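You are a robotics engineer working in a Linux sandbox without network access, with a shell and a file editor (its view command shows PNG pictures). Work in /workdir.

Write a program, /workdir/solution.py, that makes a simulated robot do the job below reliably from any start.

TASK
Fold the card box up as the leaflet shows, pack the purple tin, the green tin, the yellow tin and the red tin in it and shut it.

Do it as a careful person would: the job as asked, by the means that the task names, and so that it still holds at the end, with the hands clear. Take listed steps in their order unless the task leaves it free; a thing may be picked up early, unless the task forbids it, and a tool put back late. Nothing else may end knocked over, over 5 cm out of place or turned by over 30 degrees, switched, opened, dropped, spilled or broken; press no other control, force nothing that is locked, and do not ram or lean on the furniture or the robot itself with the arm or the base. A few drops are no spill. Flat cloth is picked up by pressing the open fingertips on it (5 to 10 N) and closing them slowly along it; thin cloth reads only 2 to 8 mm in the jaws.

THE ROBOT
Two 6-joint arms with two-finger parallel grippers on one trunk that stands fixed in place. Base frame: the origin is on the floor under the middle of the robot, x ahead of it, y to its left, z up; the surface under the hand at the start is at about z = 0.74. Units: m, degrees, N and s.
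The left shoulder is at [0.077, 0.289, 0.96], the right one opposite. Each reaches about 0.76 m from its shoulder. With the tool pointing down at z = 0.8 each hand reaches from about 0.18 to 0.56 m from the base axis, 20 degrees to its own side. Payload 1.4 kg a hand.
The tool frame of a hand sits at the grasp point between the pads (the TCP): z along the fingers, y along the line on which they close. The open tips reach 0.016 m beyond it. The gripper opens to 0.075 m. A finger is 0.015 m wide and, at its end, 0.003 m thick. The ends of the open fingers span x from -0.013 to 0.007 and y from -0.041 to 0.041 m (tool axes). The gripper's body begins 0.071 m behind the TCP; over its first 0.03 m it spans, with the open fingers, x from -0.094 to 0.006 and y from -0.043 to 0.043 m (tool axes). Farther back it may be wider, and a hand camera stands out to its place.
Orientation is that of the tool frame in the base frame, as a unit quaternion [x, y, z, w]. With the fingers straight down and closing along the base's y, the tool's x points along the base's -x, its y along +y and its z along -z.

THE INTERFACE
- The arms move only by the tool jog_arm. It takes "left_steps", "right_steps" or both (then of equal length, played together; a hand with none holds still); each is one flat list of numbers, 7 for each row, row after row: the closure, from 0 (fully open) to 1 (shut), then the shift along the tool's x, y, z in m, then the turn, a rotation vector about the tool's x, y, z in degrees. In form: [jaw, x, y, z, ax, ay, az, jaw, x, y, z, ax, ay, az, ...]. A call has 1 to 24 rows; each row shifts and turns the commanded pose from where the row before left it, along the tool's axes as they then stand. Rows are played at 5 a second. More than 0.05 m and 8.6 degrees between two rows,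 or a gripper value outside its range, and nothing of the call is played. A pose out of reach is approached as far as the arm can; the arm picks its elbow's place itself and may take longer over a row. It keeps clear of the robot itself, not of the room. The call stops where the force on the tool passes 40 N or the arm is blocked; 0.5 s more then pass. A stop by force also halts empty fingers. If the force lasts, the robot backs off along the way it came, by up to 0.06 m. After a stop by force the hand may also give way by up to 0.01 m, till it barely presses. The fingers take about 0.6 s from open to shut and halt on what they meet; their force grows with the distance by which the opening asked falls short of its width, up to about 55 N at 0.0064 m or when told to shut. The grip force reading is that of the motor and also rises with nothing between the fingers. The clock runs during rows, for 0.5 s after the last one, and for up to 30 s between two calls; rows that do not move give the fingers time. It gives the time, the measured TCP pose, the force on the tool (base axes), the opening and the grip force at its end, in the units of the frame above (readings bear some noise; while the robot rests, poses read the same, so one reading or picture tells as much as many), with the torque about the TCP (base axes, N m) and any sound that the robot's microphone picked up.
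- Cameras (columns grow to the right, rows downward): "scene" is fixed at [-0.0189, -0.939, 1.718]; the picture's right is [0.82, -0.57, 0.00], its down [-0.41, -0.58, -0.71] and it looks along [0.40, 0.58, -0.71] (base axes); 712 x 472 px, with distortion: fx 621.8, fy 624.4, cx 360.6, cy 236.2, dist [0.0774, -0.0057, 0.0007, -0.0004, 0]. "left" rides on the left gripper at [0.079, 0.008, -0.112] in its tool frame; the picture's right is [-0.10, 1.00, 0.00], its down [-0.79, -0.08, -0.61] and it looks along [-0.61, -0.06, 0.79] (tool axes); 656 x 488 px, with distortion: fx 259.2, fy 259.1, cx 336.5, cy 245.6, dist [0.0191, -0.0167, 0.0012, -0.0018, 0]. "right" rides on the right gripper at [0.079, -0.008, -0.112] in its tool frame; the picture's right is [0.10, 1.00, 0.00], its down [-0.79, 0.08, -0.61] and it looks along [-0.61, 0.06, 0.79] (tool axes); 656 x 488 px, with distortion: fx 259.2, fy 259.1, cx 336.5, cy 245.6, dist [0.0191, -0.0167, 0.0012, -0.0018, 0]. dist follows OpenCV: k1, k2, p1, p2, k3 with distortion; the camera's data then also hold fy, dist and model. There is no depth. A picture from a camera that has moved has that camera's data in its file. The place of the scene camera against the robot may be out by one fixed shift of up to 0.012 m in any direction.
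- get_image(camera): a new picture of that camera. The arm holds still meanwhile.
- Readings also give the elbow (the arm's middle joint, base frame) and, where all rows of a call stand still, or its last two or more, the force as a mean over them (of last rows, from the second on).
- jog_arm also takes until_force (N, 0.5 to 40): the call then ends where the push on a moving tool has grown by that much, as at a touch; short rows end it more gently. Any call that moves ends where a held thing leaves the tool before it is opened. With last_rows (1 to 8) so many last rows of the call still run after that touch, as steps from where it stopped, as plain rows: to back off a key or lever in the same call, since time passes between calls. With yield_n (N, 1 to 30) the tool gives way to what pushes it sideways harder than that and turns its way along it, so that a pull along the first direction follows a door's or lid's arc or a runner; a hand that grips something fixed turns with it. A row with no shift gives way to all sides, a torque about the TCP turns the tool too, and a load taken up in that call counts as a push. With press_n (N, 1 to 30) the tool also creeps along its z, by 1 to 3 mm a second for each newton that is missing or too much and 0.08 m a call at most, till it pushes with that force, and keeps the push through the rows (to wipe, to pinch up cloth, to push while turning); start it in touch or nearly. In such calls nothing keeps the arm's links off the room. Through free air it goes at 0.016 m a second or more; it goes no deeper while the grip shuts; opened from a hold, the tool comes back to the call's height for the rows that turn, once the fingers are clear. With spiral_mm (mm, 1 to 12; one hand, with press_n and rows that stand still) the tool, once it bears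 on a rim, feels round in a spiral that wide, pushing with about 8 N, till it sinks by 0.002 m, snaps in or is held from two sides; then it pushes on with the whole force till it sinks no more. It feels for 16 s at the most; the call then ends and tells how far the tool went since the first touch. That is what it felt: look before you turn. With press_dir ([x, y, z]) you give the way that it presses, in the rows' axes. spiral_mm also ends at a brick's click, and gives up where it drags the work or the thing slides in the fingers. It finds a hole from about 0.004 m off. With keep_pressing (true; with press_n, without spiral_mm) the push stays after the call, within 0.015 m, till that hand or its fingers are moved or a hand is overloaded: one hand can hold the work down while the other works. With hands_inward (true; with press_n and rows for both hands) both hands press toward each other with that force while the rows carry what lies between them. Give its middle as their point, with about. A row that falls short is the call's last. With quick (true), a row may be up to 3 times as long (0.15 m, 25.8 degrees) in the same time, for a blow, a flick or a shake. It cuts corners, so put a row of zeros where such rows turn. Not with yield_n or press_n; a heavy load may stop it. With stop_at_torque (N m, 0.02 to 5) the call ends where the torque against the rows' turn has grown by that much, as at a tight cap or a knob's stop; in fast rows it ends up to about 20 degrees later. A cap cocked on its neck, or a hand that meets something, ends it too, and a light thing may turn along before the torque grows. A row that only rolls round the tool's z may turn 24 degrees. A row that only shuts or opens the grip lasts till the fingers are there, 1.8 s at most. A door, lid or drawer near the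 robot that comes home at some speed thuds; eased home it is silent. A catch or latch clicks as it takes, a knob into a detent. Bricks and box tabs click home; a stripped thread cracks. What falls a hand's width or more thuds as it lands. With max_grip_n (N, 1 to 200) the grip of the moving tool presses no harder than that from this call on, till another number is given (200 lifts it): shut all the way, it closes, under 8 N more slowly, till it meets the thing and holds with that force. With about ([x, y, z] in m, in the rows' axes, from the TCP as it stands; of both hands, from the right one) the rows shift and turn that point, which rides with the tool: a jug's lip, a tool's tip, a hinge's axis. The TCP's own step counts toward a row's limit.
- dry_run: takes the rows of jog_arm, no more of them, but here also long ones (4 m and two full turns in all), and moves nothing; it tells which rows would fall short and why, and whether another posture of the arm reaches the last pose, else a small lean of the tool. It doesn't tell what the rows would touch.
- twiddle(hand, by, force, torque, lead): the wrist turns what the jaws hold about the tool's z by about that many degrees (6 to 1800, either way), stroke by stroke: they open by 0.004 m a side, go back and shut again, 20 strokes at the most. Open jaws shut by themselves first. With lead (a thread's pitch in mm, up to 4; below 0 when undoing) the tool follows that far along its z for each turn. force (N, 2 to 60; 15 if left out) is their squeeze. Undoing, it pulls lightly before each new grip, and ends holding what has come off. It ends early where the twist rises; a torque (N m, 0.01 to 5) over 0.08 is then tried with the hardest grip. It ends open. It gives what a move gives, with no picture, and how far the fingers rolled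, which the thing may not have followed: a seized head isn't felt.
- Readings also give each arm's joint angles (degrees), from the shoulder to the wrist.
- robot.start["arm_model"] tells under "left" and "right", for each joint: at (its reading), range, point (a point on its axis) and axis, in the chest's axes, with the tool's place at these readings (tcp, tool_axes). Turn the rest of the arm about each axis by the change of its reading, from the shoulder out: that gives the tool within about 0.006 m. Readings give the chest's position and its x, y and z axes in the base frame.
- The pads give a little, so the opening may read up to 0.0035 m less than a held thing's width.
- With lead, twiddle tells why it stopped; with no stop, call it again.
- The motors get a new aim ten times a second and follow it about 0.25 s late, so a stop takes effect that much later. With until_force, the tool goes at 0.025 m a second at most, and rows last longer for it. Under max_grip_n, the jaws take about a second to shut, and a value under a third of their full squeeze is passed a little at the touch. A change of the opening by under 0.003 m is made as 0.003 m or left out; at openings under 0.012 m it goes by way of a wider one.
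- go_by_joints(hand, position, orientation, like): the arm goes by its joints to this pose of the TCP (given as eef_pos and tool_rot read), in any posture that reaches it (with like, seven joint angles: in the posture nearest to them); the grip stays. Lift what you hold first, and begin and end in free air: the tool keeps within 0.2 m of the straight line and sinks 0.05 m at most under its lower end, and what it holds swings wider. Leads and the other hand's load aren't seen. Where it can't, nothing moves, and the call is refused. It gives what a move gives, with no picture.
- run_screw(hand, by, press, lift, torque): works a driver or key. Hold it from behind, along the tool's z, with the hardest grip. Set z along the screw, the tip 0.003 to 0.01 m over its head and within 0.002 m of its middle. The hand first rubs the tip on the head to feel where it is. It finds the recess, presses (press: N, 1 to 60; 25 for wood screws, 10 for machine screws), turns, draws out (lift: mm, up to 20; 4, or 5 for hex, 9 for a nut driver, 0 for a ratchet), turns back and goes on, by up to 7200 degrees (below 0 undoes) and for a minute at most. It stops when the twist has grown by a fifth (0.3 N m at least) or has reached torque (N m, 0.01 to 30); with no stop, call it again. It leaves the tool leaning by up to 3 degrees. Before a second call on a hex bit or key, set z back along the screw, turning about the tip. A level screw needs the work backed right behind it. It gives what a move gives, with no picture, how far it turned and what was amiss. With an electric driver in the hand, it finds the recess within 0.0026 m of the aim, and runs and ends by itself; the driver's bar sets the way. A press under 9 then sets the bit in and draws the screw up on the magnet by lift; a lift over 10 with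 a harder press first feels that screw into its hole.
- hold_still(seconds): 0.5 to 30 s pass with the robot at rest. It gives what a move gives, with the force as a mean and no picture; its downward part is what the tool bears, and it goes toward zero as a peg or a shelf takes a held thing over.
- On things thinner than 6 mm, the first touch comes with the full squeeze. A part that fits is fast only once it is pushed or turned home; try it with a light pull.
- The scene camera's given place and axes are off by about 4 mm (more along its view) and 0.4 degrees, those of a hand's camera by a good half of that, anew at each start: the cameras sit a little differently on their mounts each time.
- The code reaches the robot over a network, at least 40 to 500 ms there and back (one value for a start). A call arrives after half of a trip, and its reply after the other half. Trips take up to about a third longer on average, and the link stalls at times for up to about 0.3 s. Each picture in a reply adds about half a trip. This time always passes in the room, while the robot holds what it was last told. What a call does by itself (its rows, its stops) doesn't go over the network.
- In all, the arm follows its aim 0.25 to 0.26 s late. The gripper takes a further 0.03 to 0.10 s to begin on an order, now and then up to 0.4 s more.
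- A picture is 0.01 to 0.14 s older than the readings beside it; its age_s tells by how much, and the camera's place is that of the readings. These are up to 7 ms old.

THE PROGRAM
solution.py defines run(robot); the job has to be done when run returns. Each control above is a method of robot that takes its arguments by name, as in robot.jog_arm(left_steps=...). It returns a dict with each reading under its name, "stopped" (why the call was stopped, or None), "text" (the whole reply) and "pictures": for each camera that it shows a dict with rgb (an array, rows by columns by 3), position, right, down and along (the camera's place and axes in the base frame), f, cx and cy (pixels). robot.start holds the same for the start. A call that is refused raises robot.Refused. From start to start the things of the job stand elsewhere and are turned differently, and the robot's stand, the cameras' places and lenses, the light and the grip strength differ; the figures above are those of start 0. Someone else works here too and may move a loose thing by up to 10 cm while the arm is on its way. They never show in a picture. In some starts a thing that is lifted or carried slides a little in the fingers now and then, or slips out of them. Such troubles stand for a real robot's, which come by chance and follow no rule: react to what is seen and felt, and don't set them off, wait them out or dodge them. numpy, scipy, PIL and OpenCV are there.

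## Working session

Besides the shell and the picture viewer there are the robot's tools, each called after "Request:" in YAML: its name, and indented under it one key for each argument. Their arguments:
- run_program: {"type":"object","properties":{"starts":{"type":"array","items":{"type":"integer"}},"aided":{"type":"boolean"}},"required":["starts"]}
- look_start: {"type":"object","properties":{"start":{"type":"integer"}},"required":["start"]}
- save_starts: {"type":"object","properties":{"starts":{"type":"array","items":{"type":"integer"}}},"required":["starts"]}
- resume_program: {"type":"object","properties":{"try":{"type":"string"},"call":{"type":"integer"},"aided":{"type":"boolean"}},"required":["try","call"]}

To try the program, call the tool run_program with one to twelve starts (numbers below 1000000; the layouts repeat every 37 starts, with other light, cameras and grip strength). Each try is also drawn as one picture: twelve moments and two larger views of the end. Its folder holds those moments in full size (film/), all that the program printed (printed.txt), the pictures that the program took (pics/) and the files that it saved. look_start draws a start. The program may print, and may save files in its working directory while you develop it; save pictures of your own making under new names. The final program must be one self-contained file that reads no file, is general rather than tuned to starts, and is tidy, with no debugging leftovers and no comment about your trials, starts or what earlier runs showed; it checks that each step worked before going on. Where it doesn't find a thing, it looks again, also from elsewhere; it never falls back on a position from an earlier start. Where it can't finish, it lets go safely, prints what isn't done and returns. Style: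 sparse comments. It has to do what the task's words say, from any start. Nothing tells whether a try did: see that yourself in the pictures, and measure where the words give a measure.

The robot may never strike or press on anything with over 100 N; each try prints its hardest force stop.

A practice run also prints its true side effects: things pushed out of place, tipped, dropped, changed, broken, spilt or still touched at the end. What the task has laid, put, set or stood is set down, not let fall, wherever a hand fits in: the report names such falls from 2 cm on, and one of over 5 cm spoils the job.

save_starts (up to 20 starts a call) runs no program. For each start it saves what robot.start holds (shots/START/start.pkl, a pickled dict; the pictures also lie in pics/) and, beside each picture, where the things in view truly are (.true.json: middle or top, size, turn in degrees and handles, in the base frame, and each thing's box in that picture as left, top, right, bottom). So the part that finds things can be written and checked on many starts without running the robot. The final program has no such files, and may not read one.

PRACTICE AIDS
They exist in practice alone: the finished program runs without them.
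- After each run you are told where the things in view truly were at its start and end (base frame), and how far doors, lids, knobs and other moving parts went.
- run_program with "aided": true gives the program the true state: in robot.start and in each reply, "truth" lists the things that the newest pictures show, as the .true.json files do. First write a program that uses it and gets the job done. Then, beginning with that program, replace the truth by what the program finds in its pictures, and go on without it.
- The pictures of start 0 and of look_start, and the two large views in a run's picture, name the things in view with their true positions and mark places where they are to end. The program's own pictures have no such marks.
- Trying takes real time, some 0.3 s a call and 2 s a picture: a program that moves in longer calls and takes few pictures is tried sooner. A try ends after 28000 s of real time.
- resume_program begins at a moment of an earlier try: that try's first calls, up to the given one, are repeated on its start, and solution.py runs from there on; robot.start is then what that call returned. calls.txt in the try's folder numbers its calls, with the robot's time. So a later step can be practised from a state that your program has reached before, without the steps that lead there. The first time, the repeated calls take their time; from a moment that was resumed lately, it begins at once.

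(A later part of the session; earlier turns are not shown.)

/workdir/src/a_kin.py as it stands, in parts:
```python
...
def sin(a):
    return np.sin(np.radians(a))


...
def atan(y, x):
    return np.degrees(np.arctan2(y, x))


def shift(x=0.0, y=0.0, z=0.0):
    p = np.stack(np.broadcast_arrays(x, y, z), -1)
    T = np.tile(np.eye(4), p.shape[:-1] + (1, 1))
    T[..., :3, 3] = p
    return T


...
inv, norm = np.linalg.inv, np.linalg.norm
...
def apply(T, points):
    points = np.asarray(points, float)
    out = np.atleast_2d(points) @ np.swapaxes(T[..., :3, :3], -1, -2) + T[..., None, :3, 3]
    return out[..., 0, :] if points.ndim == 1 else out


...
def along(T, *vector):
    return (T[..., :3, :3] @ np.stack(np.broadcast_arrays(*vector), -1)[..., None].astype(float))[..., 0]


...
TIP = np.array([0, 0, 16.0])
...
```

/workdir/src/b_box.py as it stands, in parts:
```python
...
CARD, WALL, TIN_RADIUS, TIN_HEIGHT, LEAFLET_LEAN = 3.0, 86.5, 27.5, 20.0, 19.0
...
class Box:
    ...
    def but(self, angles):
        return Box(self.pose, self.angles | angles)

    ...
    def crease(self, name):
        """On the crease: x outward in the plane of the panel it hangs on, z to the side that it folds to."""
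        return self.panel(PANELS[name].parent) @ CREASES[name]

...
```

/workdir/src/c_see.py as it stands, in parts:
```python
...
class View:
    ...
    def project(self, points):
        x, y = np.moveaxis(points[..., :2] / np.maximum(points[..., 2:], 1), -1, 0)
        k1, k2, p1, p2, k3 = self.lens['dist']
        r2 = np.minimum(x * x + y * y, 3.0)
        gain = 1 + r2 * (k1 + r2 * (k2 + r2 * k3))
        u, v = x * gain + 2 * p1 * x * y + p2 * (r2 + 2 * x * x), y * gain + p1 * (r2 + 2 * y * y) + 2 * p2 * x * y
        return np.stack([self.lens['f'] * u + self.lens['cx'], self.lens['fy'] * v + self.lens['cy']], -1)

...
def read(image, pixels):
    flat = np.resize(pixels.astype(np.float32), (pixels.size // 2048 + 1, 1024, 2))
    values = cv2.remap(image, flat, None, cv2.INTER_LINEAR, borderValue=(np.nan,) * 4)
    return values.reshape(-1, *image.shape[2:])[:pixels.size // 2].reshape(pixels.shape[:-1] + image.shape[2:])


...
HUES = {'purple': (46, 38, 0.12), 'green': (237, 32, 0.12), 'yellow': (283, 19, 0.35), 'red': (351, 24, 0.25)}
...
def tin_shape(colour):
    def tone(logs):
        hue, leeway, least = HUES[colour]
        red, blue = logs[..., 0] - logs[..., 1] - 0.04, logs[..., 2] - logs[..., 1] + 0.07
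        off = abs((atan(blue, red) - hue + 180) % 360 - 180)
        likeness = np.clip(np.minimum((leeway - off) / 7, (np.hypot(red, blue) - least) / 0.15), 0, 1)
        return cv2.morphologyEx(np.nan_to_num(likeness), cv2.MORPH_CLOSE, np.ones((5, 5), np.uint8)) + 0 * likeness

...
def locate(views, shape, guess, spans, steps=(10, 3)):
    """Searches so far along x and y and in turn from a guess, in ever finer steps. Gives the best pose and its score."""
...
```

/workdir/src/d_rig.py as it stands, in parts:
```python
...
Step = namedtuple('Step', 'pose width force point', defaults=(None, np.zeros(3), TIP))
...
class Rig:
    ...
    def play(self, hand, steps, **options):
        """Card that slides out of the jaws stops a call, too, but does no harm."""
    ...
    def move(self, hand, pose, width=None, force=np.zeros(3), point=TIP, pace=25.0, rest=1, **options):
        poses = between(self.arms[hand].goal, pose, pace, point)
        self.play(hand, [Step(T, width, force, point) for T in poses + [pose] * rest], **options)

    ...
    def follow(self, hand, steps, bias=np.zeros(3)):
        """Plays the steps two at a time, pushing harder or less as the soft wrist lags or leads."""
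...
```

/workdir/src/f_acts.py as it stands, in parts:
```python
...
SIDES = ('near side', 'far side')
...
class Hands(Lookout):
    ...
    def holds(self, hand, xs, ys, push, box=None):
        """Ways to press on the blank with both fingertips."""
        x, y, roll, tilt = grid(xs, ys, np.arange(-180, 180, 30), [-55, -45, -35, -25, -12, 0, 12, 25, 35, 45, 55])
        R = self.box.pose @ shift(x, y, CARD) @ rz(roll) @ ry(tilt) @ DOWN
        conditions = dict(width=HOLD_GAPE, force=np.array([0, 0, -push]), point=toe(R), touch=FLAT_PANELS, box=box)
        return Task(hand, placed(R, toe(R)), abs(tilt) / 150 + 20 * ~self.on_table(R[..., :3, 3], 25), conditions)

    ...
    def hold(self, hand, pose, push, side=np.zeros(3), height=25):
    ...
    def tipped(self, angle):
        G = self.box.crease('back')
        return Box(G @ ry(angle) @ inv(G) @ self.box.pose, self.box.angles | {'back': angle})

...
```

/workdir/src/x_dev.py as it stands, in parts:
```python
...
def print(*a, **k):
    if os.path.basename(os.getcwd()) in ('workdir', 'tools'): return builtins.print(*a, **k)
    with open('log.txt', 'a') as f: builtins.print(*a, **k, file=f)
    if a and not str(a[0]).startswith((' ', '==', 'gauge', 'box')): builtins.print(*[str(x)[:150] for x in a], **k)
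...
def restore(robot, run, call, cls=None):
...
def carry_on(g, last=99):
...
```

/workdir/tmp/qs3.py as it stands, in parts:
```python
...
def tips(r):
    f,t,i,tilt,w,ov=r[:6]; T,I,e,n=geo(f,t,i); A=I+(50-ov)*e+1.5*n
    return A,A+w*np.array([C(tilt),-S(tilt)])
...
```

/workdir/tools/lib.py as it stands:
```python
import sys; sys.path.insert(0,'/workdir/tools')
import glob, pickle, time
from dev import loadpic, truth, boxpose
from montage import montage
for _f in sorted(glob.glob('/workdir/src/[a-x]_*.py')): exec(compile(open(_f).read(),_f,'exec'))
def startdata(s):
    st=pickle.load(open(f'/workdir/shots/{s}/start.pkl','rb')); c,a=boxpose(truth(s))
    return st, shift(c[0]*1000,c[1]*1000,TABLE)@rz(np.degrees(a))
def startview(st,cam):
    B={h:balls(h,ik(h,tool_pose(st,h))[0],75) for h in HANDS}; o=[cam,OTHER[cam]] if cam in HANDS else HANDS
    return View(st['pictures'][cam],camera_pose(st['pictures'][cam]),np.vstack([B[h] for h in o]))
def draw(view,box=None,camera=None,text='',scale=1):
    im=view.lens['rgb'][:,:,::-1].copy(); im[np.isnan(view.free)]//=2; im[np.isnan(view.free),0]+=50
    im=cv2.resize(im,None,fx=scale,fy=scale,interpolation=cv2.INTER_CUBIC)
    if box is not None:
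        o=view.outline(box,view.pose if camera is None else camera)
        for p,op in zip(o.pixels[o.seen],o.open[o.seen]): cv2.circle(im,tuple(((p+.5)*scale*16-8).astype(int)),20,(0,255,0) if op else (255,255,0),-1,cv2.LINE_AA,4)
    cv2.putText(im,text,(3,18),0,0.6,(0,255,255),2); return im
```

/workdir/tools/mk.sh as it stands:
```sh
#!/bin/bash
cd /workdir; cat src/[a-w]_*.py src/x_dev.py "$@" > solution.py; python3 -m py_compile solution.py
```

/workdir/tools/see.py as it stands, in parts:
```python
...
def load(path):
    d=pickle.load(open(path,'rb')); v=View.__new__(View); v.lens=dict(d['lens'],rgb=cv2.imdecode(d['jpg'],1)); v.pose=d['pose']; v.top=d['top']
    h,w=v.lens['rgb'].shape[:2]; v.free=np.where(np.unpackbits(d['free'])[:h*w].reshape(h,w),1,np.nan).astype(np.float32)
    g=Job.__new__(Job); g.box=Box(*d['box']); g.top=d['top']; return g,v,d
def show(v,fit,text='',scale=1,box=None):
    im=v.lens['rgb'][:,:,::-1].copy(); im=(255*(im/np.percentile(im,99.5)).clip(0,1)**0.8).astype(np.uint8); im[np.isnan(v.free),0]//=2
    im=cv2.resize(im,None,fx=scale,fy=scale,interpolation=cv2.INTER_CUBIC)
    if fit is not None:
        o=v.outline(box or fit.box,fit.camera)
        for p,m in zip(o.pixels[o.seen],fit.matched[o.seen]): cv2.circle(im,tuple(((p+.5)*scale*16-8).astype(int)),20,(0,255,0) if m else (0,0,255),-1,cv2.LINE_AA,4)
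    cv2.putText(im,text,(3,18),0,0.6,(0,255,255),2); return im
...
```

```bash
cd /workdir; cat runs/091_start31/log.txt | grep -v "checkpoint\|astray" | cut -c1-170
```

```text
== fold the near wing
  plan start the near wing 1.33 cost 0.20 right
  v 0 facing -1 cant 12 most 32
  look #458 right 83/90 fix [-4.2  1.2 -0.6] d(1 -0 -0.2) top=92/88
  land right -5 F -1.0 -> -9.5 [ 0.6 -1.2 -3.2]
  u -27.5 [71. 71. 70. 70. 70. 70. 66. 66.  0. 66. 65. 60. 59. 56. 53.] d(1 -0 -0.2) top=88 fs=89 nw=45
  inspect #484 right 194/223 13/13 fix [ 0.8 -0.4 -0.2] d(-0 -1 -0.2) nw=14/19
== fold the near wing
  arrange -0.72 -> 0.41 ('near side', array([410.,  28.]), -5)
  plan slide the box 1.50 cost 0.00 left
  look #487 left 115/133 fix [ 1.3 -3.1  0.8] d(-1 1 -0.1) front=89/89 nw=13/19
  inspect #494 left 180/223 fix [-2.2  3.5 -0.5] d(-1 0 0.6) top=92/88 nw=15/19 ffe=98/90~
  plan fold the near wing 1.11 cost 0.73 work 1.30 hold 1.50 gap 1.11
  v [5.] facing [1] lean [-15] cant [-10] wide [1]
  look #496 right 64/67 fix [-1.3  0.7  2. ] d(4 -2 -0.2) top=92/88
  land left -8 F -1.2 -> -9.8 [-0.5 -2.1 -1.3]
  hold left [  28. -169.    3.] tilt 25 [ -4.   1. -24.]
   lag right 0 [-8. -1. -1.] [4. 0. 3.]
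   lag right 2 [-7.  0. -0.] [ 3. -2.  4.]
   lag right 6 [14. -0.  2.] [ 9.  1. -2.]
   lag right 14 [-9. -1. -1.] [ 0. -1. -6.]
  over d(4 -2 -0.1) t2 top=88 nw=172
  inspect #524 left 203/246 31/39 fix [ 0.8 -4.   3.3] d(2 1 0.5) top=91/88 nw=95/94
== fold the far wing
  plan start the far wing 1.50 cost 0.00 right
  v 0 facing -1 cant 0 most 32
  look #527 right 48/48 fix [4.7 3.4 4.4] d(-1 -3 -0.0) top=91/88
  land right -8 F -0.9 -> -9.1 [ 0.3  0.4 -3.9]
STOP right stopped in row 4 (right hand): the arm was blocked (hand on something outside); the commanded pose is now the measured one
  at call 546 ['perform1669', 'act1731', 'pry1279', 'bear1257'] q [  8.  32. 137.  12.   9.  98.] now [  8.  29. 135. -12.   7. 103.] trunk 9.23 F [  5.   1. -15.] w 52
fold the far wing: the right arm was stopped
  inspect #557 left 117/137 21/21 fix [-5.6 -5.5  1.8] d(4 2 -0.7) top=91/88 fw=25/24
== fold the far wing
  plan fold the far wing 0.76 cost 0.58 work 1.50 hold 0.76 gap 0.84
  v [30.] facing [-1] lean [-15] cant [10] wide [1]
  look #560 right 49/60 fix [3.2 5.9 3.1] d(3 -2 -1.3) top=91/88 nw=90/94
  land left -12 F -0.9 -> -5.1 [  7.1 -10.1  -0.6]
  hold left [   8. -218.   -0.] tilt 45 [  0.  -0. -23.]
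   lag right 2 [5. 0. 5.] [-7.  1.  3.]
   lag right 8 [-11.   0.   4.] [-9. -0.  1.]
   lag right 10 [-8. -0.  5.] [-7.  2.  2.]
   lag right 12 [7. 0. 3.] [-5.  1. -0.]
   lag right 14 [ 8.  0. -2.] [-0.  1. -4.]
  over d(2 -4 -0.5) t2 top=88 fw=170
  inspect #589 left 146/164 16/17 fix [ 1.1 -4.7  0.4] d(-0 1 -0.4) front=86/89 top=92/88 fw=87/94
== fold the far wing
  plan fold the far wing 0.75 cost 0.58 work 1.50 hold 0.75 gap 0.84
  v [30.] facing [-1] lean [-15] cant [10] wide [1]
  look #591 right 82/92 fix [-1.4  2.2  3.5] d(1 -1 -0.7) front=86/89 top=92/88 nw=89/94 fw=92/94
  land left -12 F -1.1 -> -5.7 [ 6.5 -9.  -0.6]
  hold left [  10. -214.    1.] tilt 45 [  2.  -1. -24.]
   lag right 0 [18.  4.  4.] [-3.  0.  0.]
   lag right 4 [-10.  -1.   2.] [ 0. -0. -1.]
   lag right 6 [-8. -0.  3.] [ 0.  0. -1.]
  over d(3 -3 -0.0) t2 top=88 fs=89
  inspect #615 left 147/165 18/20 fix [ 1.8 -4.6  0.5] d(1 -0 0.0) front=84/89 top=93/88 fs=86/89 fw=66/75
== fold the far wing
  plan fold the far wing 0.76 cost 0.58 work 1.50 hold 0.76 gap 0.84
  v [30.] facing [-1] lean [-15] cant [10] wide [1]
  look #617 right 52/71 fix [-3.3  0.8  2.1] d(1 -2 0.8) top=93/88 nw=91/94 fw=67/75
  land left -12 F -1.2 -> -5.0 [ 6.1 -9.8 -0.8]
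  hold left [  14. -216.    1.] tilt 45 [  1.   1. -23.]
   lag right 0 [19.  3.  0.] [-5. -0.  0.]
   lag right 2 [9. 0. 2.] [-4.  0. -0.]
   lag right 6 [-7. -2.  3.] [-1.  1. -3.]
   lag right 8 [-7. -1.  1.] [ 3.  1. -6.]
  over d(1 -4 1.1) t2 top=88 fs=89 fw=172
  inspect #642 left 149/165 21/20 fix [ 2.5 -5.3  0.3] d(-0 0 -0.1) front=84/89 top=93/88 fs=86/89 fw=93/100
== fold the tuck
  plan start the tuck 1.38 cost 0.25 right
  v -25 facing 1 cant 12 most 32
  look #645 right 92/111 fix [0.5 1.1 0.1] d(0 -1 -0.3) front=84/89 top=93/88 fw=93/100
  land right -2.5 F -1.1 -> -7.1 [-1.4 -0.1 -0.8]
  u -25.7 [65. 65.  0. 65. 64. 63. 62. 61. 59. 57.] d(0 -3 -0.4) t2 top=88 tuck=55 fw=100
  inspect #665 right 173/194 12/17 fix [-2.9 -2.1  0.7] d(-0 -1 0.1) front=84/89 top=92/88 tuck=26/25 fw=93/100
== fold the tuck
  plan fold the tuck 1.49 cost 0.35 work 1.49 hold 1.50 gap 1.50
  v [0] facing [1] lean [-15] cant [0] wide [1]
  look #667 right 137/161 fix [ 2.  -1.3  0.5] d(-0 -0 -0.2) front=84/89 top=92/88 fbe=79/82 fw=92/100
  land left -8 F -1.0 -> -7.7 [-0.1 -1.  -0.7]
  hold left [  -1. -162.    2.] tilt 25 [ -0.  -3. -27.]
   lag right 0 [ 3. -7.  1.] [-1.  3.  1.]
  over d(-0 -0 -0.2) t3 top=88 tuck=105 fw=100
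  inspect #692 right 186/224 17/20 fix [ 2.9 -1.5  0.1] d(-1 -0 -0.4) tuck=54/55 fw=92/100
== fold the back wall
  plan fold the back wall 1.04 cost 0.10 work 1.50 hold 1.04 gap 1.66
  v [0] roll [-90] tilt [45] [40] cant [0]
  look #694 left 110/168 fix [-2.3  1.5  0.3] d(-1 -1 -1.2) front=87/89 fw=91/100
  land right -2.5 F -1.0 -> -6.0 [-0.  -0.4  0.3]
  hold right [ -24. -236.    4.] tilt 0 [  1.   0. -20.]
  over d(-0 -2 -1.4) t4 back=4 top=88 fw=100
  inspect #725 right 224/262 55/60 fix [-3.7  1.9 -0.6] d(0 -2 -0.2) front=84/89 back=4/4~ fs=86/89 fw=95/100
== fold the back wall
  plan fold the back wall 1.34 cost 0.18 work 1.50 hold 1.34 gap 1.38
  v [0] roll [-90] tilt [45] [40] cant [0]
  look #727 left 125/174 fix [-1.1  0.9  0. ] d(-1 -3 -1.8) fw=92/100
  land right -2.5 F -0.8 -> -8.3 [-0.   0.8 -0.7]
  hold right [  -8. -234.    3.] tilt 12 [ -0.  -0. -20.]
  over d(-1 -3 -2.0) t4 fs=89 fw=100
  inspect #759 right 221/254 52/56 fix [-6.1  0.4 -1. ] d(-1 -2 0.0) front=84/89 back=4/4~ fs=86/89
== fold the back wall
  plan fold the back wall 1.33 cost 0.18 work 1.50 hold 1.33 gap 1.37
  v [0] roll [-90] tilt [45] [40] cant [0]
  look #761 left 109/170 fix [-2.6  1.2  0.2] d(-1 -3 -1.5) back=9/4~ fw=96/100
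  land right -5 F -1.0 -> -12.2 [ 0.9  0.7 -0. ]
  hold right [  -5. -234.    3.] tilt 12 [  2.   1. -18.]
   lag left 2 [-1.  6. -2.] [-1. -0. -0.]
  over d(-1 -3 -1.7) t5 fs=89 fw=100
  inspect #793 right 229/259 58/60 fix [-4.6 -0.2 -1.1] d(-1 -2 0.1) front=84/89 back=5/5~ fs=86/89
== fold the back wall
  plan fold the back wall 1.33 cost 0.18 work 1.50 hold 1.33 gap 1.37
  v [0] roll [-90] tilt [45] [40] cant [0]
  look #795 left 119/173 fix [-3.5  1.8  0.1] d(-2 -3 -2.2) back=9/5~ fw=95/100
  land right -2.5 F -0.9 -> -8.9 [-0.8  0.3 -0.7]
  hold right [ -11. -236.    2.] tilt 12 [  1.  -0. -20.]
   lag left 2 [-0.  7. -3.] [-0. -1. -1.]
  over d(-2 -3 -2.4) t4 fs=89
  inspect #825 right 226/257 58/58 fix [-7.3  0.1 -1. ] d(-1 -2 0.5) front=85/89 inner=95/92 back=5/4~ fs=86/89
NOT DONE fold the back wall it did not work out
```

```bash
cd /workdir; sed -n '/== fold the back wall/,/== fold the near wing/p' runs/090_start31/log.txt | head -14 | cut -c1-150; cat tools/see.py | head -30; OMP_NUM_THREADS=1 python3 tools/see.py 091_start31 694 727 589 560
```

```text
== fold the back wall
  plan fold the back wall 1.49 cost 0.25 work 1.49 hold 1.50 gap 2.05
  v [0] roll [-90] tilt [45] [40] cant [-15]
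  look #404 left 113/154 fix [2.3 3.8 0.4] d(1 -2 0.8) 
  land right -2.5 F -0.7 -> -6.7 [-0.3 -0.  -1. ]
  hold right [   0. -239.    2.] tilt 0 [ -2.   1. -21.]
   lag left 10 [-1. -6.  7.] [ 1. -5. -2.]
  over d(2 -88 0.6) t89 nbe=90 back=90 top=88 inner=91 fbe=90
  inspect #434 right 221/253 47/54 fix [ 3.1 -1.4 -0.2] d(0 -0 -0.1) top=93/88 back=30/90~
  checkpoint 434 cpu 14
== lay the lid flat
  plan lay the lid flat 1.50 cost 0.08 work 1.50 hold 1.50 gap 4.34
  land left -5 F 0.0 -> -4.5 [-2.4  1.2 -0.9]
  hold left [-2. 19.  2.] tilt 12 [ -0.   0. -16.]
"""Replays saved looks. load(path) -> (job-like, view, data)."""
exec(open('/workdir/tools/lib.py').read())
def load(path):
    d=pickle.load(open(path,'rb')); v=View.__new__(View); v.lens=dict(d['lens'],rgb=cv2.imdecode(d['jpg'],1)); v.pose=d['pose']; v.top=d['top']
    h,w=v.lens['rgb'].shape[:2]; v.free=np.where(np.unpackbits(d['free'])[:h*w].reshape(h,w),1,np.nan).astype(np.float32)
    g=Job.__new__(Job); g.box=Box(*d['box']); g.top=d['top']; return g,v,d
def show(v,fit,text='',scale=1,box=None):
    im=v.lens['rgb'][:,:,::-1].copy(); im=(255*(im/np.percentile(im,99.5)).clip(0,1)**0.8).astype(np.uint8); im[np.isnan(v.free),0]//=2
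    im=cv2.resize(im,None,fx=scale,fy=scale,interpolation=cv2.INTER_CUBIC)
    if fit is not None:
        o=v.outline(box or fit.box,fit.camera)
        for p,m in zip(o.pixels[o.seen],fit.matched[o.seen]): cv2.circle(im,tuple(((p+.5)*scale*16-8).astype(int)),20,(0,255,0) if m else (0,0,255),-1,cv2.LINE_AA,4)
    cv2.putText(im,text,(3,18),0,0.6,(0,255,255),2); return im
def redo(g,v,d):
    return g.measure(v,d['scans']) if d['kind']=='inspect' else fit_box(v,g.box,CAMERA+PLACE,g.doubts())
if __name__=='__main__':
    ims=[]
    for a in sys.argv[2:]:
        g,v,d=load(glob.glob('/workdir/runs/%s/see_%04d.pkl'%(sys.argv[1],int(a)))[0]); ims.append(show(v,redo(g,v,d) if d['kind']!='tin' else None,a))
    ims+=[ims[0]*0]*(len(ims)%2); cv2.imwrite('/workdir/tmp/m.png',np.vstack([np.hstack(ims[i:i+2]) for i in range(0,len(ims),2)]))
```

View /workdir/tmp/m.png

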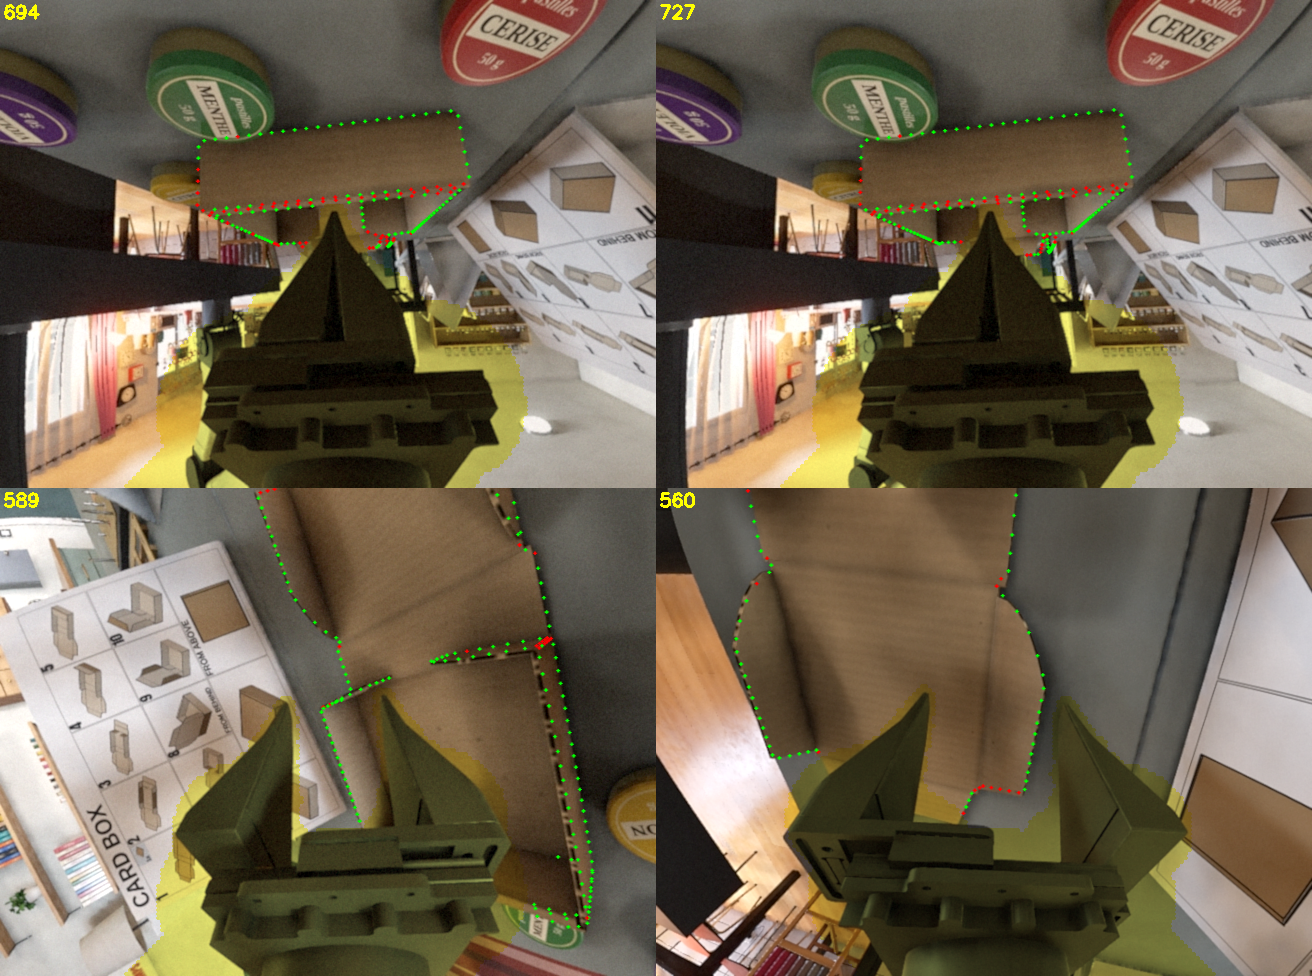

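```bash
cd /workdir; tools/e <<'E'
sub('f', """        hand, arm, flat = 'left', self.arms['left'], self.box.but({'back': 0})
        angles = np.r_[0, 0, 0, np.linspace(0, 93, 21)]
        off, push = np.r_[14, 6, 0, np.zeros(21)], np.r_[0, 0, 2, np.full(21, 4.0)]
""", """        hand, arm, rest = 'left', self.arms['left'], self.box.angles['back']
        angles = np.r_[rest, rest, rest, np.linspace(rest, 93, 21)]
        off, push = np.r_[14, 6, 0, np.zeros(21)], np.r_[0, 0, 3, np.full(21, 6.0)]
""")
sub('f', "shift(v, WALL + 5 + off, 36)", "shift(v, WALL + 5 + off, 33)")
sub('f', """        steps = [Step(T, 0, f) for T, f in zip(poses, force)]
        self.hold('right', pose, 20, height=25 + 140 * sin(self.box.angles['back']))
        self.move(hand, poses[0])
        self.follow(hand, steps)
""", """        self.hold('right', pose, 26, along(self.box.pose, 0, 2, 0), 25 + 140 * sin(rest))
        self.move(hand, poses[0])
        self.play(hand, [Step(poses[k], 0, 0.8 * force[k]) for k in (1, 2, 3, 3, 3)])
        felt, meant = (norm(apply(inv(self.box.crease('back')) @ T, TIP)[::2]) for T in (arm.pose, poses[3]))
        print('  wall %.1f' % (felt - meant), self.tips())  #d
        poses = shift(*along(trays, 0, felt - meant, 0).T) @ poses
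        steps = [Step(T, 0, f) for T, f in zip(poses, force)]
        self.follow(hand, steps[4:])
""")
sub('f', "self.holds('right', [-20, 0, 20], [-235, -210, -185], 20, self.tipped(90))", "self.holds('right', [-20, 0, 20], [-235, -210, -185], 26, self.tipped(90))")
sub('f', "([-25, 0, 25], [17, 22, 27, 32])", "([-25, 0, 25], [17, 22, 27, 32][:3 + (name in SIDES)])")
sub('g', "'wing', 174, 92)", "'wing', 174, 84)")
sub('g', "'tuck', 112, 56)", "'tuck', 114, 52)")
E
cat > tmp/r.py <<'E'
def run(robot):
    g = restore(robot, '091_start31', 692); g.next = 12; carry_on(g)
E
tools/mk.sh tmp/r.py
```

```text
(no output)
```

Request:
resume_program:
  try: "091_start31"
  call: 692
  aided: true

```text
start 31: the program ran to its end; ended at 1445 s after 162 calls; force stops 0; side effects: none; picture: runs/092_start31/film.png
truly, at the start (base frame, m): card box middle [0.394, -0.138, 0.741], turned 168.0 degrees; purple tin middle [0.28, 0.181, 0.75], turned 63.0 degrees; card box inside top [0.394, -0.14, 0.743], turned 168.0 degrees; green tin middle [0.373, 0.153, 0.75], turned -109.0 degrees; yellow tin middle [0.284, 0.063, 0.75], turned 9.0 degrees; red tin middle [0.506, 0.162, 0.75], turned -29.0 degrees; card box right side middle [0.285, -0.115, 0.741], turned to 0.0 degrees (shut 90.0, open 0.0); card box right back ear middle [0.261, -0.224, 0.741], turned to 0.0 degrees (shut 90.0, open 0.0); card box right front ear middle [0.309, -0.005, 0.741], turned to -0.0 degrees (shut 90.0, open 0.0); card box back wall middle [0.371, -0.248, 0.741], turned to -0.0 degrees (shut 90.0, open 0.0); card box front wall middle [0.418, -0.028, 0.741], turned to -0.0 degrees (shut 90.0, open 0.0); card box wall top middle [0.424, 0.0, 0.741], turned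 to -0.0 degrees (shut 90.0, open 0.0); card box inner wall middle [0.43, 0.028, 0.741], turned to -0.0 degrees (shut 90.0, open 0.0); card box left side middle [0.504, -0.162, 0.741], turned to 0.0 degrees (shut 90.0, open 0.0); card box right lid wing middle [0.248, -0.335, 0.741], turned to 0.0 degrees (shut 90.0, open 0.0); card box left back ear middle [0.48, -0.271, 0.741], turned to 0.0 degrees (shut 90.0, open 0.0)
truly, at the end (base frame, m): card box middle [0.408, 0.014, 0.741], turned 173.0 degrees; card box inside top [0.407, 0.013, 0.743], turned 173.0 degrees; card box lid middle [0.407, 0.008, 0.789], turned to 94.1 degrees (shut 90.0, open 0.0); card box right lid wing middle [0.327, 0.02, 0.769], turned to 93.9 degrees (shut 90.0, open 0.0); card box wall top middle [0.417, 0.097, 0.793], turned to 86.9 degrees (shut 90.0, open 0.0); card box right side middle [0.322, 0.025, 0.767], turned to 89.6 degrees (shut 90.0, open 0.0); card box inner wall middle [0.417, 0.094, 0.768], turned to 92.3 degrees (shut 90.0, open 0.0); card box lid flap middle [0.416, 0.089, 0.765], turned to 85.7 degrees (shut 90.0, open 0.0); card box back wall middle [0.397, -0.072, 0.767], turned to 88.1 degrees (shut 90.0, open 0.0); card box front wall middle [0.418, 0.101, 0.767], turned to 89.4 degrees (shut 90.0, open 0.0); card box left lid wing middle [0.485, 0.001, 0.77], turned to 99.2 degrees (shut 90.0, open 0.0); card box left side middle [0.494, 0.004, 0.767], turned to 89.6 degrees (shut 90.0, open 0.0); box leaflet middle [0.688, -0.137, 0.873], turned -88.0 degrees; bronze sculpture middle [0.337, -0.753, 1.132], turned 180.0 degrees
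truly, parts that move: card box right side turns from 90 (shut) to 0 (open) degrees: 0 at the start, 0 to 89.6 on the way, 89.6 at the end; card box right back ear turns from 90 (shut) to 0 (open) degrees: 0 at the start, 0 to 94.9 on the way, 89.5 at the end; card box right front ear turns from 90 (shut) to 0 (open) degrees: -0 at the start, -0 to 89.6 on the way, 89.6 at the end; card box back wall turns from 90 (shut) to 0 (open) degrees: -0 at the start, -0 to 90.7 on the way, 88.1 at the end; card box front wall turns from 90 (shut) to 0 (open) degrees: -0 at the start, -0 to 90.5 on the way, 89.4 at the end; card box wall top turns from 90 (shut) to 0 (open) degrees: -0 at the start, -0 to 87.8 on the way, 86.9 at the end; card box inner wall turns from 90 (shut) to 0 (open) degrees: -0 at the start, -0 to 92.3 on the way, 92.3 at the end; card box left side turns from 90 (shut) to 0 (open) degrees: 0 at the start, 0 to 89.6 on the way, 89.6 at the end
pack the red tin: the red tin is not where it should be
```

```bash
cd /workdir; cat runs/092_start31/log.txt | grep -v "checkpoint\|astray" | cut -c1-150
```

```text
== fold the back wall
  plan fold the back wall 1.04 cost 0.10 work 1.50 hold 1.04 gap 1.80
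  v [0] roll [-90] tilt [45] [40] cant [0]
  look #694 left 103/162 fix [-2.2  1.5  0.2] d(-0 -1 -1.0) front=87/89 fw=92/100
  land right -2.5 F -0.8 -> -6.6 [-0.3  0.5  0.1]
  hold right [ -24. -236.    4.] tilt 0 [  1.   4. -29.]
  wall -5.8 l[ 0. 85. 36.] F[ 1. -1. -1.] r[ -25. -235.    4.] F[  0.   4. -29.]
   lag left 18 [ 3.  1. -9.] [  3.  -3. -13.]
  over d(-1 -94 -1.1) t94 nbe=95 back=91 front=90 top=87 lid=3 fw=100
  inspect #725 right 243/306 78/98 fix [-0.1  0.7 -0.2] d(-2 -0 -0.2) front=86/89 top=90/87 back=32/91~ fs=86/89 fw=93/100
== pack the purple tin
  plan move the purple tin 1.14 cost 0.00 left
  roll [45] tilt [0] spin [0]
  tin purple 0.34 [ 0.2 -0.7]
  held w 54.3 d(-2 -0 -0.2) front=89 top=87 fs=89
  land left -0.5 F -0.1 -> -4.7 [-1.4 -0.3 -1. ]
  tin purple 0.47 [-1.6 -0.6]
== pack the green tin
  plan move the green tin 0.71 cost 0.38 left
  roll [-45] tilt [-24] spin [-30]
  tin green 0.24 [ 1.4 -2.6]
  held w 54.0 d(-2 -0 -0.2) front=89 top=87 fs=89 fw=100
  land left -5 F -1.0 -> -7.9 [-1.   0.1 -0.4]
  tin green 0.33 [ 2.  -2.9]
== pack the yellow tin
  plan move the yellow tin 0.54 cost 0.23 left
  roll [-60] tilt [0] spin [-90]
  tin yellow 0.37 [0.6 0.1]
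  held w 54.3 d(-1 0 -0.2) front=89 top=87 fs=89
  land left -5 F -0.7 -> -7.2 [ 1.3 -0.3 -1.3]
  tin yellow 0.18 [-5.3 -0.1]
== pack the red tin
  plan move the red tin 0.60 cost 0.00 left
  roll [-105] tilt [0] spin [0]
  tin red 0.36 [-1.2 -1.7]
  held w 54.0 d(-1 0 -0.2) front=89 top=87 fs=89 ffe=90
  land left -2.5 F -0.5 -> -6.1 [-1.3 -0.1  0.1]
  tin red 0.11 [-0.8 -1.4]
pack the red tin: the red tin is not where it should be
  seek red tin [ 438. -111.] 0.00
  seek red tin [450.  44.] 0.07
  seek red tin [441.  53.] 0.11
  seek red tin [441.  53.] 0.19
== shut the lid
  plan shut the lid 0.74 cost 0.10 work 0.74 hold 0.82 gap 1.97
  v [0] roll [0] tilt [32] cant [0] L [0] [0] [0]
  look #799 right 176/212 fix [-3.8 -2.2  0.9] d(-0 3 0.2) front=86/89 ffe=96/90 fw=93/100
  look #801 left 145/198 fix [-1.5  1.6  0.3] d(1 1 -0.2) top=90/87 ffe=97/90 fw=96/100
  swept l[-0. 92. 42.] F[-1. -0.  1.] r[  1. -22.  78.] F[ 3.  1. -2.] d(0 3 -0.2) back=90 front=89 top=87 lid=70 fw=100 ffe=90
  ready l[ -2. 116.  60.] F[-1.  0.  1.] r[  3. -23.  79.] F[ 2.  2. -2.] d(0 4 -0.2) nbe=90 front=89 top=87 fbe=90 fw=100 ffe=90
  push 2 l[ -0. 105.  62.] F[ 2. -2.  1.] r[  2. -22.  78.] F[ 2.  2. -2.] d(0 4 -0.2) nbe=90 front=89 top=87 fbe=90 fw=100 ffe=90
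  push 4 l[ -1. 101.  59.] F[ 2. -5.  1.] r[  1. -23.  78.] F[-1.  3. -9.] d(0 4 -0.2) nbe=90 front=89 top=87 fbe=90 tuck=64 fw=100 ffe=90
  push 6 l[-1. 91. 59.] F[ 2. -5.  4.] r[  1. -24.  81.] F[ -1.   5. -13.] d(0 4 -0.2) nbe=90 front=89 top=87 fbe=90 lid=66 tuck=82 fw=100 ffe=90
  push 8 l[ 0. 73. 61.] F[ 4. -4.  3.] r[  0. -24.  82.] F[ -0.   4. -11.] d(0 4 -0.2) nbe=90 front=89 top=87 fbe=90 lid=66 tuck=108 fw=100 ffe=90
   lag left 0 [-1.  8. -3.] [-0. -2.  3.]
   lag left 2 [-1.  8. -2.] [ 0. -2.  3.]
  pushed l[ 1. 71. 60.] F[-1. -1.  2.] r[  0. -23.  80.] F[-0.  3. -8.] d(0 4 -0.2) nbe=90 front=89 top=87 fbe=90 tuck=110 fw=100 ffe=90
   lag right 2 [-0.  2.  7.] [-0.  0. -4.]
   lag right 4 [-1.  3.  8.] [ 0.  1. -3.]
  down l[-2. 69. 61.] F[ 0. -1.  0.] r[  1. -22.  58.] F[ 0.  1. -3.] d(0 3 -0.2) nbe=90 front=89 top=87 fbe=90 lid=92 tuck=88 fw=99 ffe=90
  off l[ -2. 114.  60.] F[-3.  1.  1.] r[  1. -22.  57.] F[-0.  1. -3.] d(0 3 -0.2) nbe=90 front=89 top=87 fbe=90 lid=92 tuck=88 fw=99 ffe=90
   lag right 2 [-1. -0. -5.] [  1.   2. -18.]
   lag right 4 [-0. -0. -5.] [ -3.   2. -20.]
  home l[ -3. 115.  59.] F[-2.  1.  1.] r[  1. -18.  56.] F[ -3.   2. -20.] d(0 3 -0.2) nbe=93 front=89 top=87 fbe=93 lid=92 tuck=88 fw=99 ffe=90
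  inspect #854 left 156/166 123/123 fix [-0.2  6.5  2.3] d(1 -2 -0.1) top=90/87 back=88/88 lid=93/94 tuck=90/86 nbe=82/90 fw=93/99
```

View /workdir/runs/092_start31/film.png

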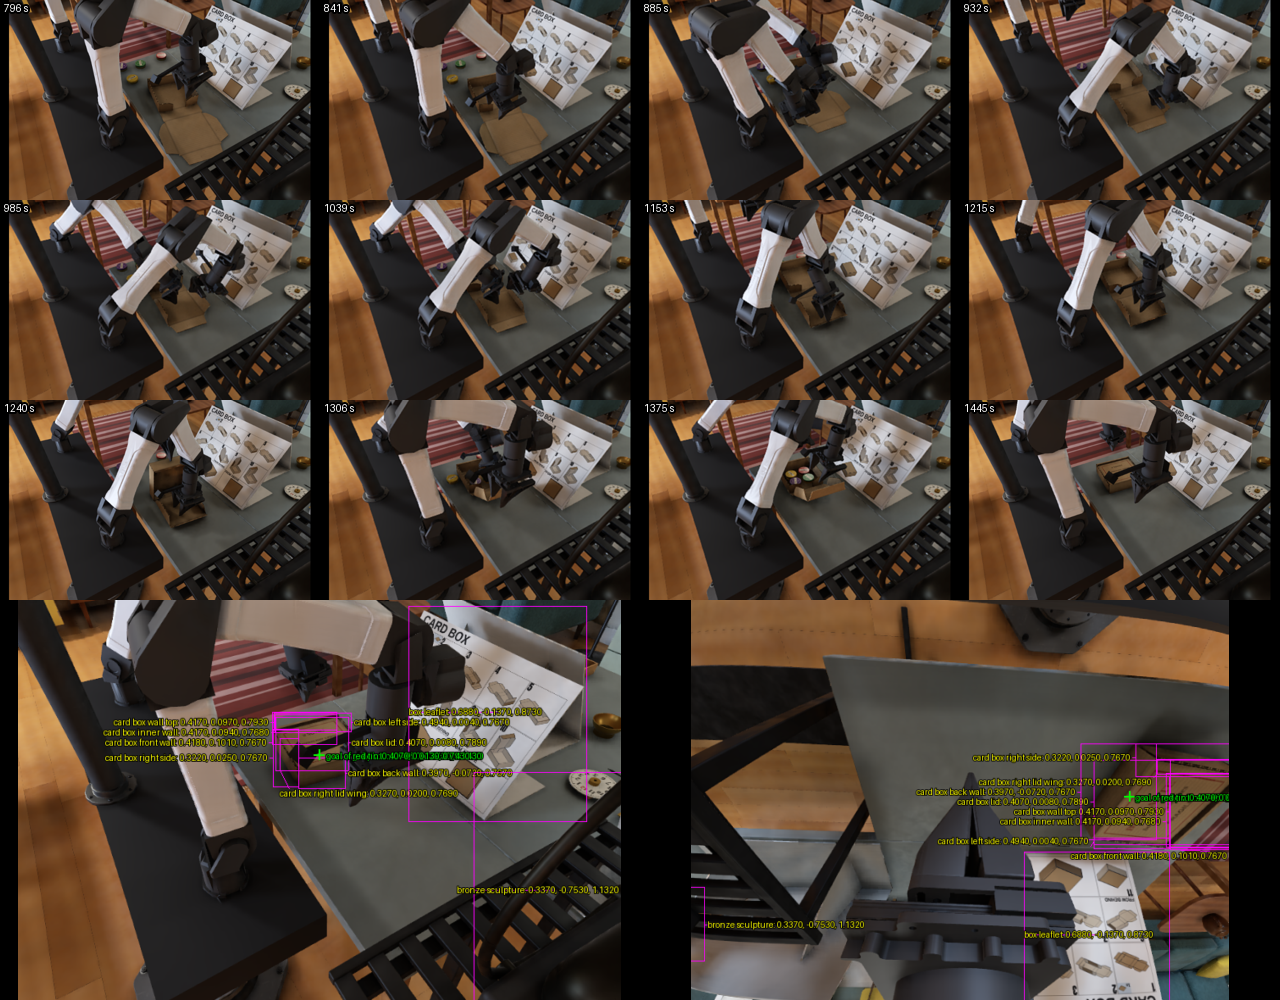

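```bash
cd /workdir; cat > tmp/t.py <<'E'
import sys; sys.argv=['x']; __name__='t'
exec(open('/workdir/tools/see.py').read())
ims=[]
for p in sorted(glob.glob('/workdir/runs/092_start31/see_*.pkl')):
    g,v,d=load(p)
    if d['kind']!='tin': continue
    c,pose,s=d['tin']
    if abs(apply(inv(g.box.pose),pose[:3,3])[:2]).max()>62: continue
    sh=tin_shape(c); t=np.nan_to_num(sh.tone(v.logs)); im=show(v,None)
    px=v.project(apply(inv(v.pose)@pose,sh.points)); cx,cy=px.mean(0).astype(int)
    for q in px: cv2.circle(im,tuple(q.astype(int)),1,(0,255,0),-1)
    sl=np.s_[max(cy-110,0):max(cy-110,0)+220,max(cx-150,0):max(cx-150,0)+300]
    ims.append(np.vstack([im[sl],np.dstack([t[sl]*255]*3).astype(np.uint8)]))
cv2.imwrite('/workdir/tmp/m.png',np.hstack(ims))
E
OMP_NUM_THREADS=1 python3 tmp/t.py
```

```text
(no output)
```

View /workdir/tmp/m.png

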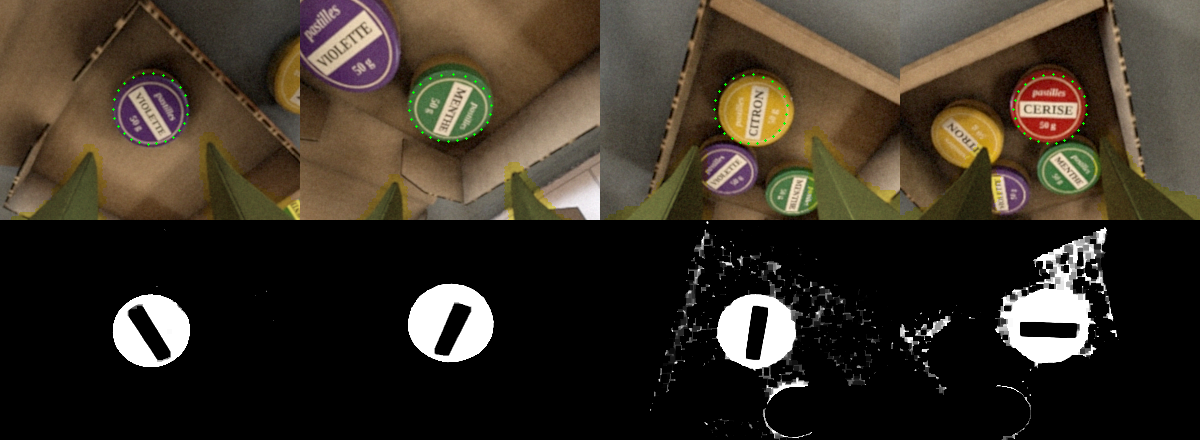

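```bash
cd /workdir; cat > tmp/t.py <<'E'
import sys; sys.argv=['x']; __name__='t'
exec(open('/workdir/tools/see.py').read())
def shape2(colour, sig):
    def tone(logs):
        hue, leeway, least = HUES[colour]
        logs = cv2.GaussianBlur(logs, (0, 0), sig) if sig else logs
        red, blue = logs[..., 0] - logs[..., 1] - 0.04, logs[..., 2] - logs[..., 1] + 0.07
        off = abs((atan(blue, red) - hue + 180) % 360 - 180)
        likeness = np.clip(np.minimum((leeway - off) / 7, (np.hypot(red, blue) - least) / 0.15), 0, 1)
        return cv2.morphologyEx(np.nan_to_num(likeness), cv2.MORPH_CLOSE, np.ones((5, 5), np.uint8)) + 0 * likeness
    return tin_shape(colour)._replace(tone=tone)
for p in sorted(glob.glob('/workdir/runs/*/see_*.pkl')):
    if pickle.load(open(p,'rb'))['kind']!='tin': continue
    g,v,d=load(p); c,pose,s=d['tin']; out=[]
    for sig in (0,1,1.6):
        for steps in ((4,2),(4,3)):
            P,s=locate([v],shape2(c,sig),pose,(20,20,0),steps); out.append('%.2f %s'%(s,(P-pose)[:2,3].round()))
    print(p[14:17],c[:3],*out)
E
OMP_NUM_THREADS=1 python3 tmp/t.py
```

```text
074 pur 0.46 [0. 0.] 0.67 [0. 0.] 0.42 [2. 0.] 0.67 [0. 0.] 0.36 [2. 0.] 0.63 [0. 0.]
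074 pur 0.56 [0. 0.] 0.69 [0. 0.] 0.56 [0. 0.] 0.70 [0. 0.] 0.55 [0. 0.] 0.70 [0. 0.]
074 gre 0.20 [0. 0.] 0.23 [ 0. -1.] 0.21 [0. 0.] 0.23 [ 0. -1.] 0.20 [0. 0.] 0.24 [ 0. -1.]
074 gre 0.21 [0. 0.] 0.25 [ 4. -4.] 0.22 [0. 0.] 0.25 [ 4. -4.] 0.22 [0. 0.] 0.25 [ 4. -4.]
074 yel 0.42 [0. 0.] 0.53 [-3.  1.] 0.42 [0. 0.] 0.56 [-3.  1.] 0.45 [-2.  2.] 0.59 [-3.  1.]
074 yel 0.20 [0. 0.] 0.46 [ 0. -4.] 0.23 [0. 0.] 0.45 [ 0. -4.] 0.23 [0. 0.] 0.43 [ 0. -4.]
074 red 0.39 [0. 0.] 0.45 [0. 0.] 0.39 [0. 0.] 0.45 [0. 0.] 0.38 [0. 0.] 0.45 [0. 0.]
074 red 0.16 [0. 0.] 0.15 [1. 0.] 0.17 [0. 0.] 0.19 [1. 0.] 0.17 [0. 0.] 0.19 [ 1. -3.]
092 pur 0.34 [0. 0.] 0.66 [0. 0.] 0.27 [0. 0.] 0.65 [0. 0.] 0.23 [2. 0.] 0.62 [0. 0.]
092 pur 0.47 [0. 0.] 0.67 [0. 0.] 0.47 [2. 0.] 0.67 [0. 0.] 0.46 [2. 0.] 0.68 [0. 0.]
092 gre 0.24 [0. 0.] 0.34 [0. 0.] 0.22 [0. 0.] 0.33 [0. 0.] 0.20 [0. 0.] 0.32 [0. 0.]
092 gre 0.33 [0. 0.] 0.45 [0. 1.] 0.34 [0. 0.] 0.44 [0. 1.] 0.34 [0. 0.] 0.44 [0. 1.]
092 yel 0.37 [0. 0.] 0.60 [0. 0.] 0.35 [0. 0.] 0.61 [0. 0.] 0.34 [0. 0.] 0.61 [0. 0.]
092 yel 0.18 [0. 0.] 0.50 [4. 0.] 0.19 [2. 0.] 0.55 [4. 0.] 0.19 [0. 0.] 0.49 [4. 0.]
092 red 0.36 [0. 0.] 0.54 [0. 1.] 0.35 [0. 0.] 0.52 [0. 1.] 0.32 [0. 0.] 0.51 [0. 3.]
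092 red 0.11 [0. 0.] 0.17 [-4.  4.] 0.13 [-4.  4.] 0.24 [-3.  4.] 0.14 [4. 2.] 0.24 [-3.  4.]
```

```bash
cd /workdir; tools/e <<'E'
sub('c', """        red, blue = logs[..., 0] - logs[..., 1] - 0.04""", """        logs = cv2.GaussianBlur(logs, (0, 0), 1)
        red, blue = logs[..., 0] - logs[..., 1] - 0.04""")
sub('c', """shape.points + d * shape.outward))) for d in (-step, step)]""", """shape.points + s * max(step, 3.5) * shape.outward))) for s in (-1, 1)]""")
E
OMP_NUM_THREADS=1 python3 tmp/t.py | awk '{print $1,$2,$3,$4,$5,$6}' | tr '\n' ';'; cat tmp/full.py; tools/mk.sh tmp/full.py
```

```text
074 pur 0.67 [0. 0.] 0.67;074 pur 0.66 [0. 0.] 0.66;074 gre 0.27 [ 0. -2.];074 gre 0.36 [ 4. -2.];074 yel 0.66 [-2. 2.] 0.64;074 yel 0.62 [ 0. -2.];074 red 0.63 [-2. 0.] 0.51;074 red 0.20 [-2. 2.] 0.17;092 pur 0.66 [0. 0.] 0.66;092 pur 0.65 [0. 0.] 0.65;092 gre 0.40 [0. 2.] 0.37;092 gre 0.56 [-2. 2.] 0.49;092 yel 0.65 [-2. 0.] 0.63;092 yel 0.54 [4. 0.] 0.54;092 red 0.71 [0. 2.] 0.65;092 red 0.24 [0. 2.] 0.22;def run(robot):
    g = begin(robot); carry_on(g)
    print('  end', g.state('left'), {_short(k): round(v) for k, v in g.ta.items()})
```

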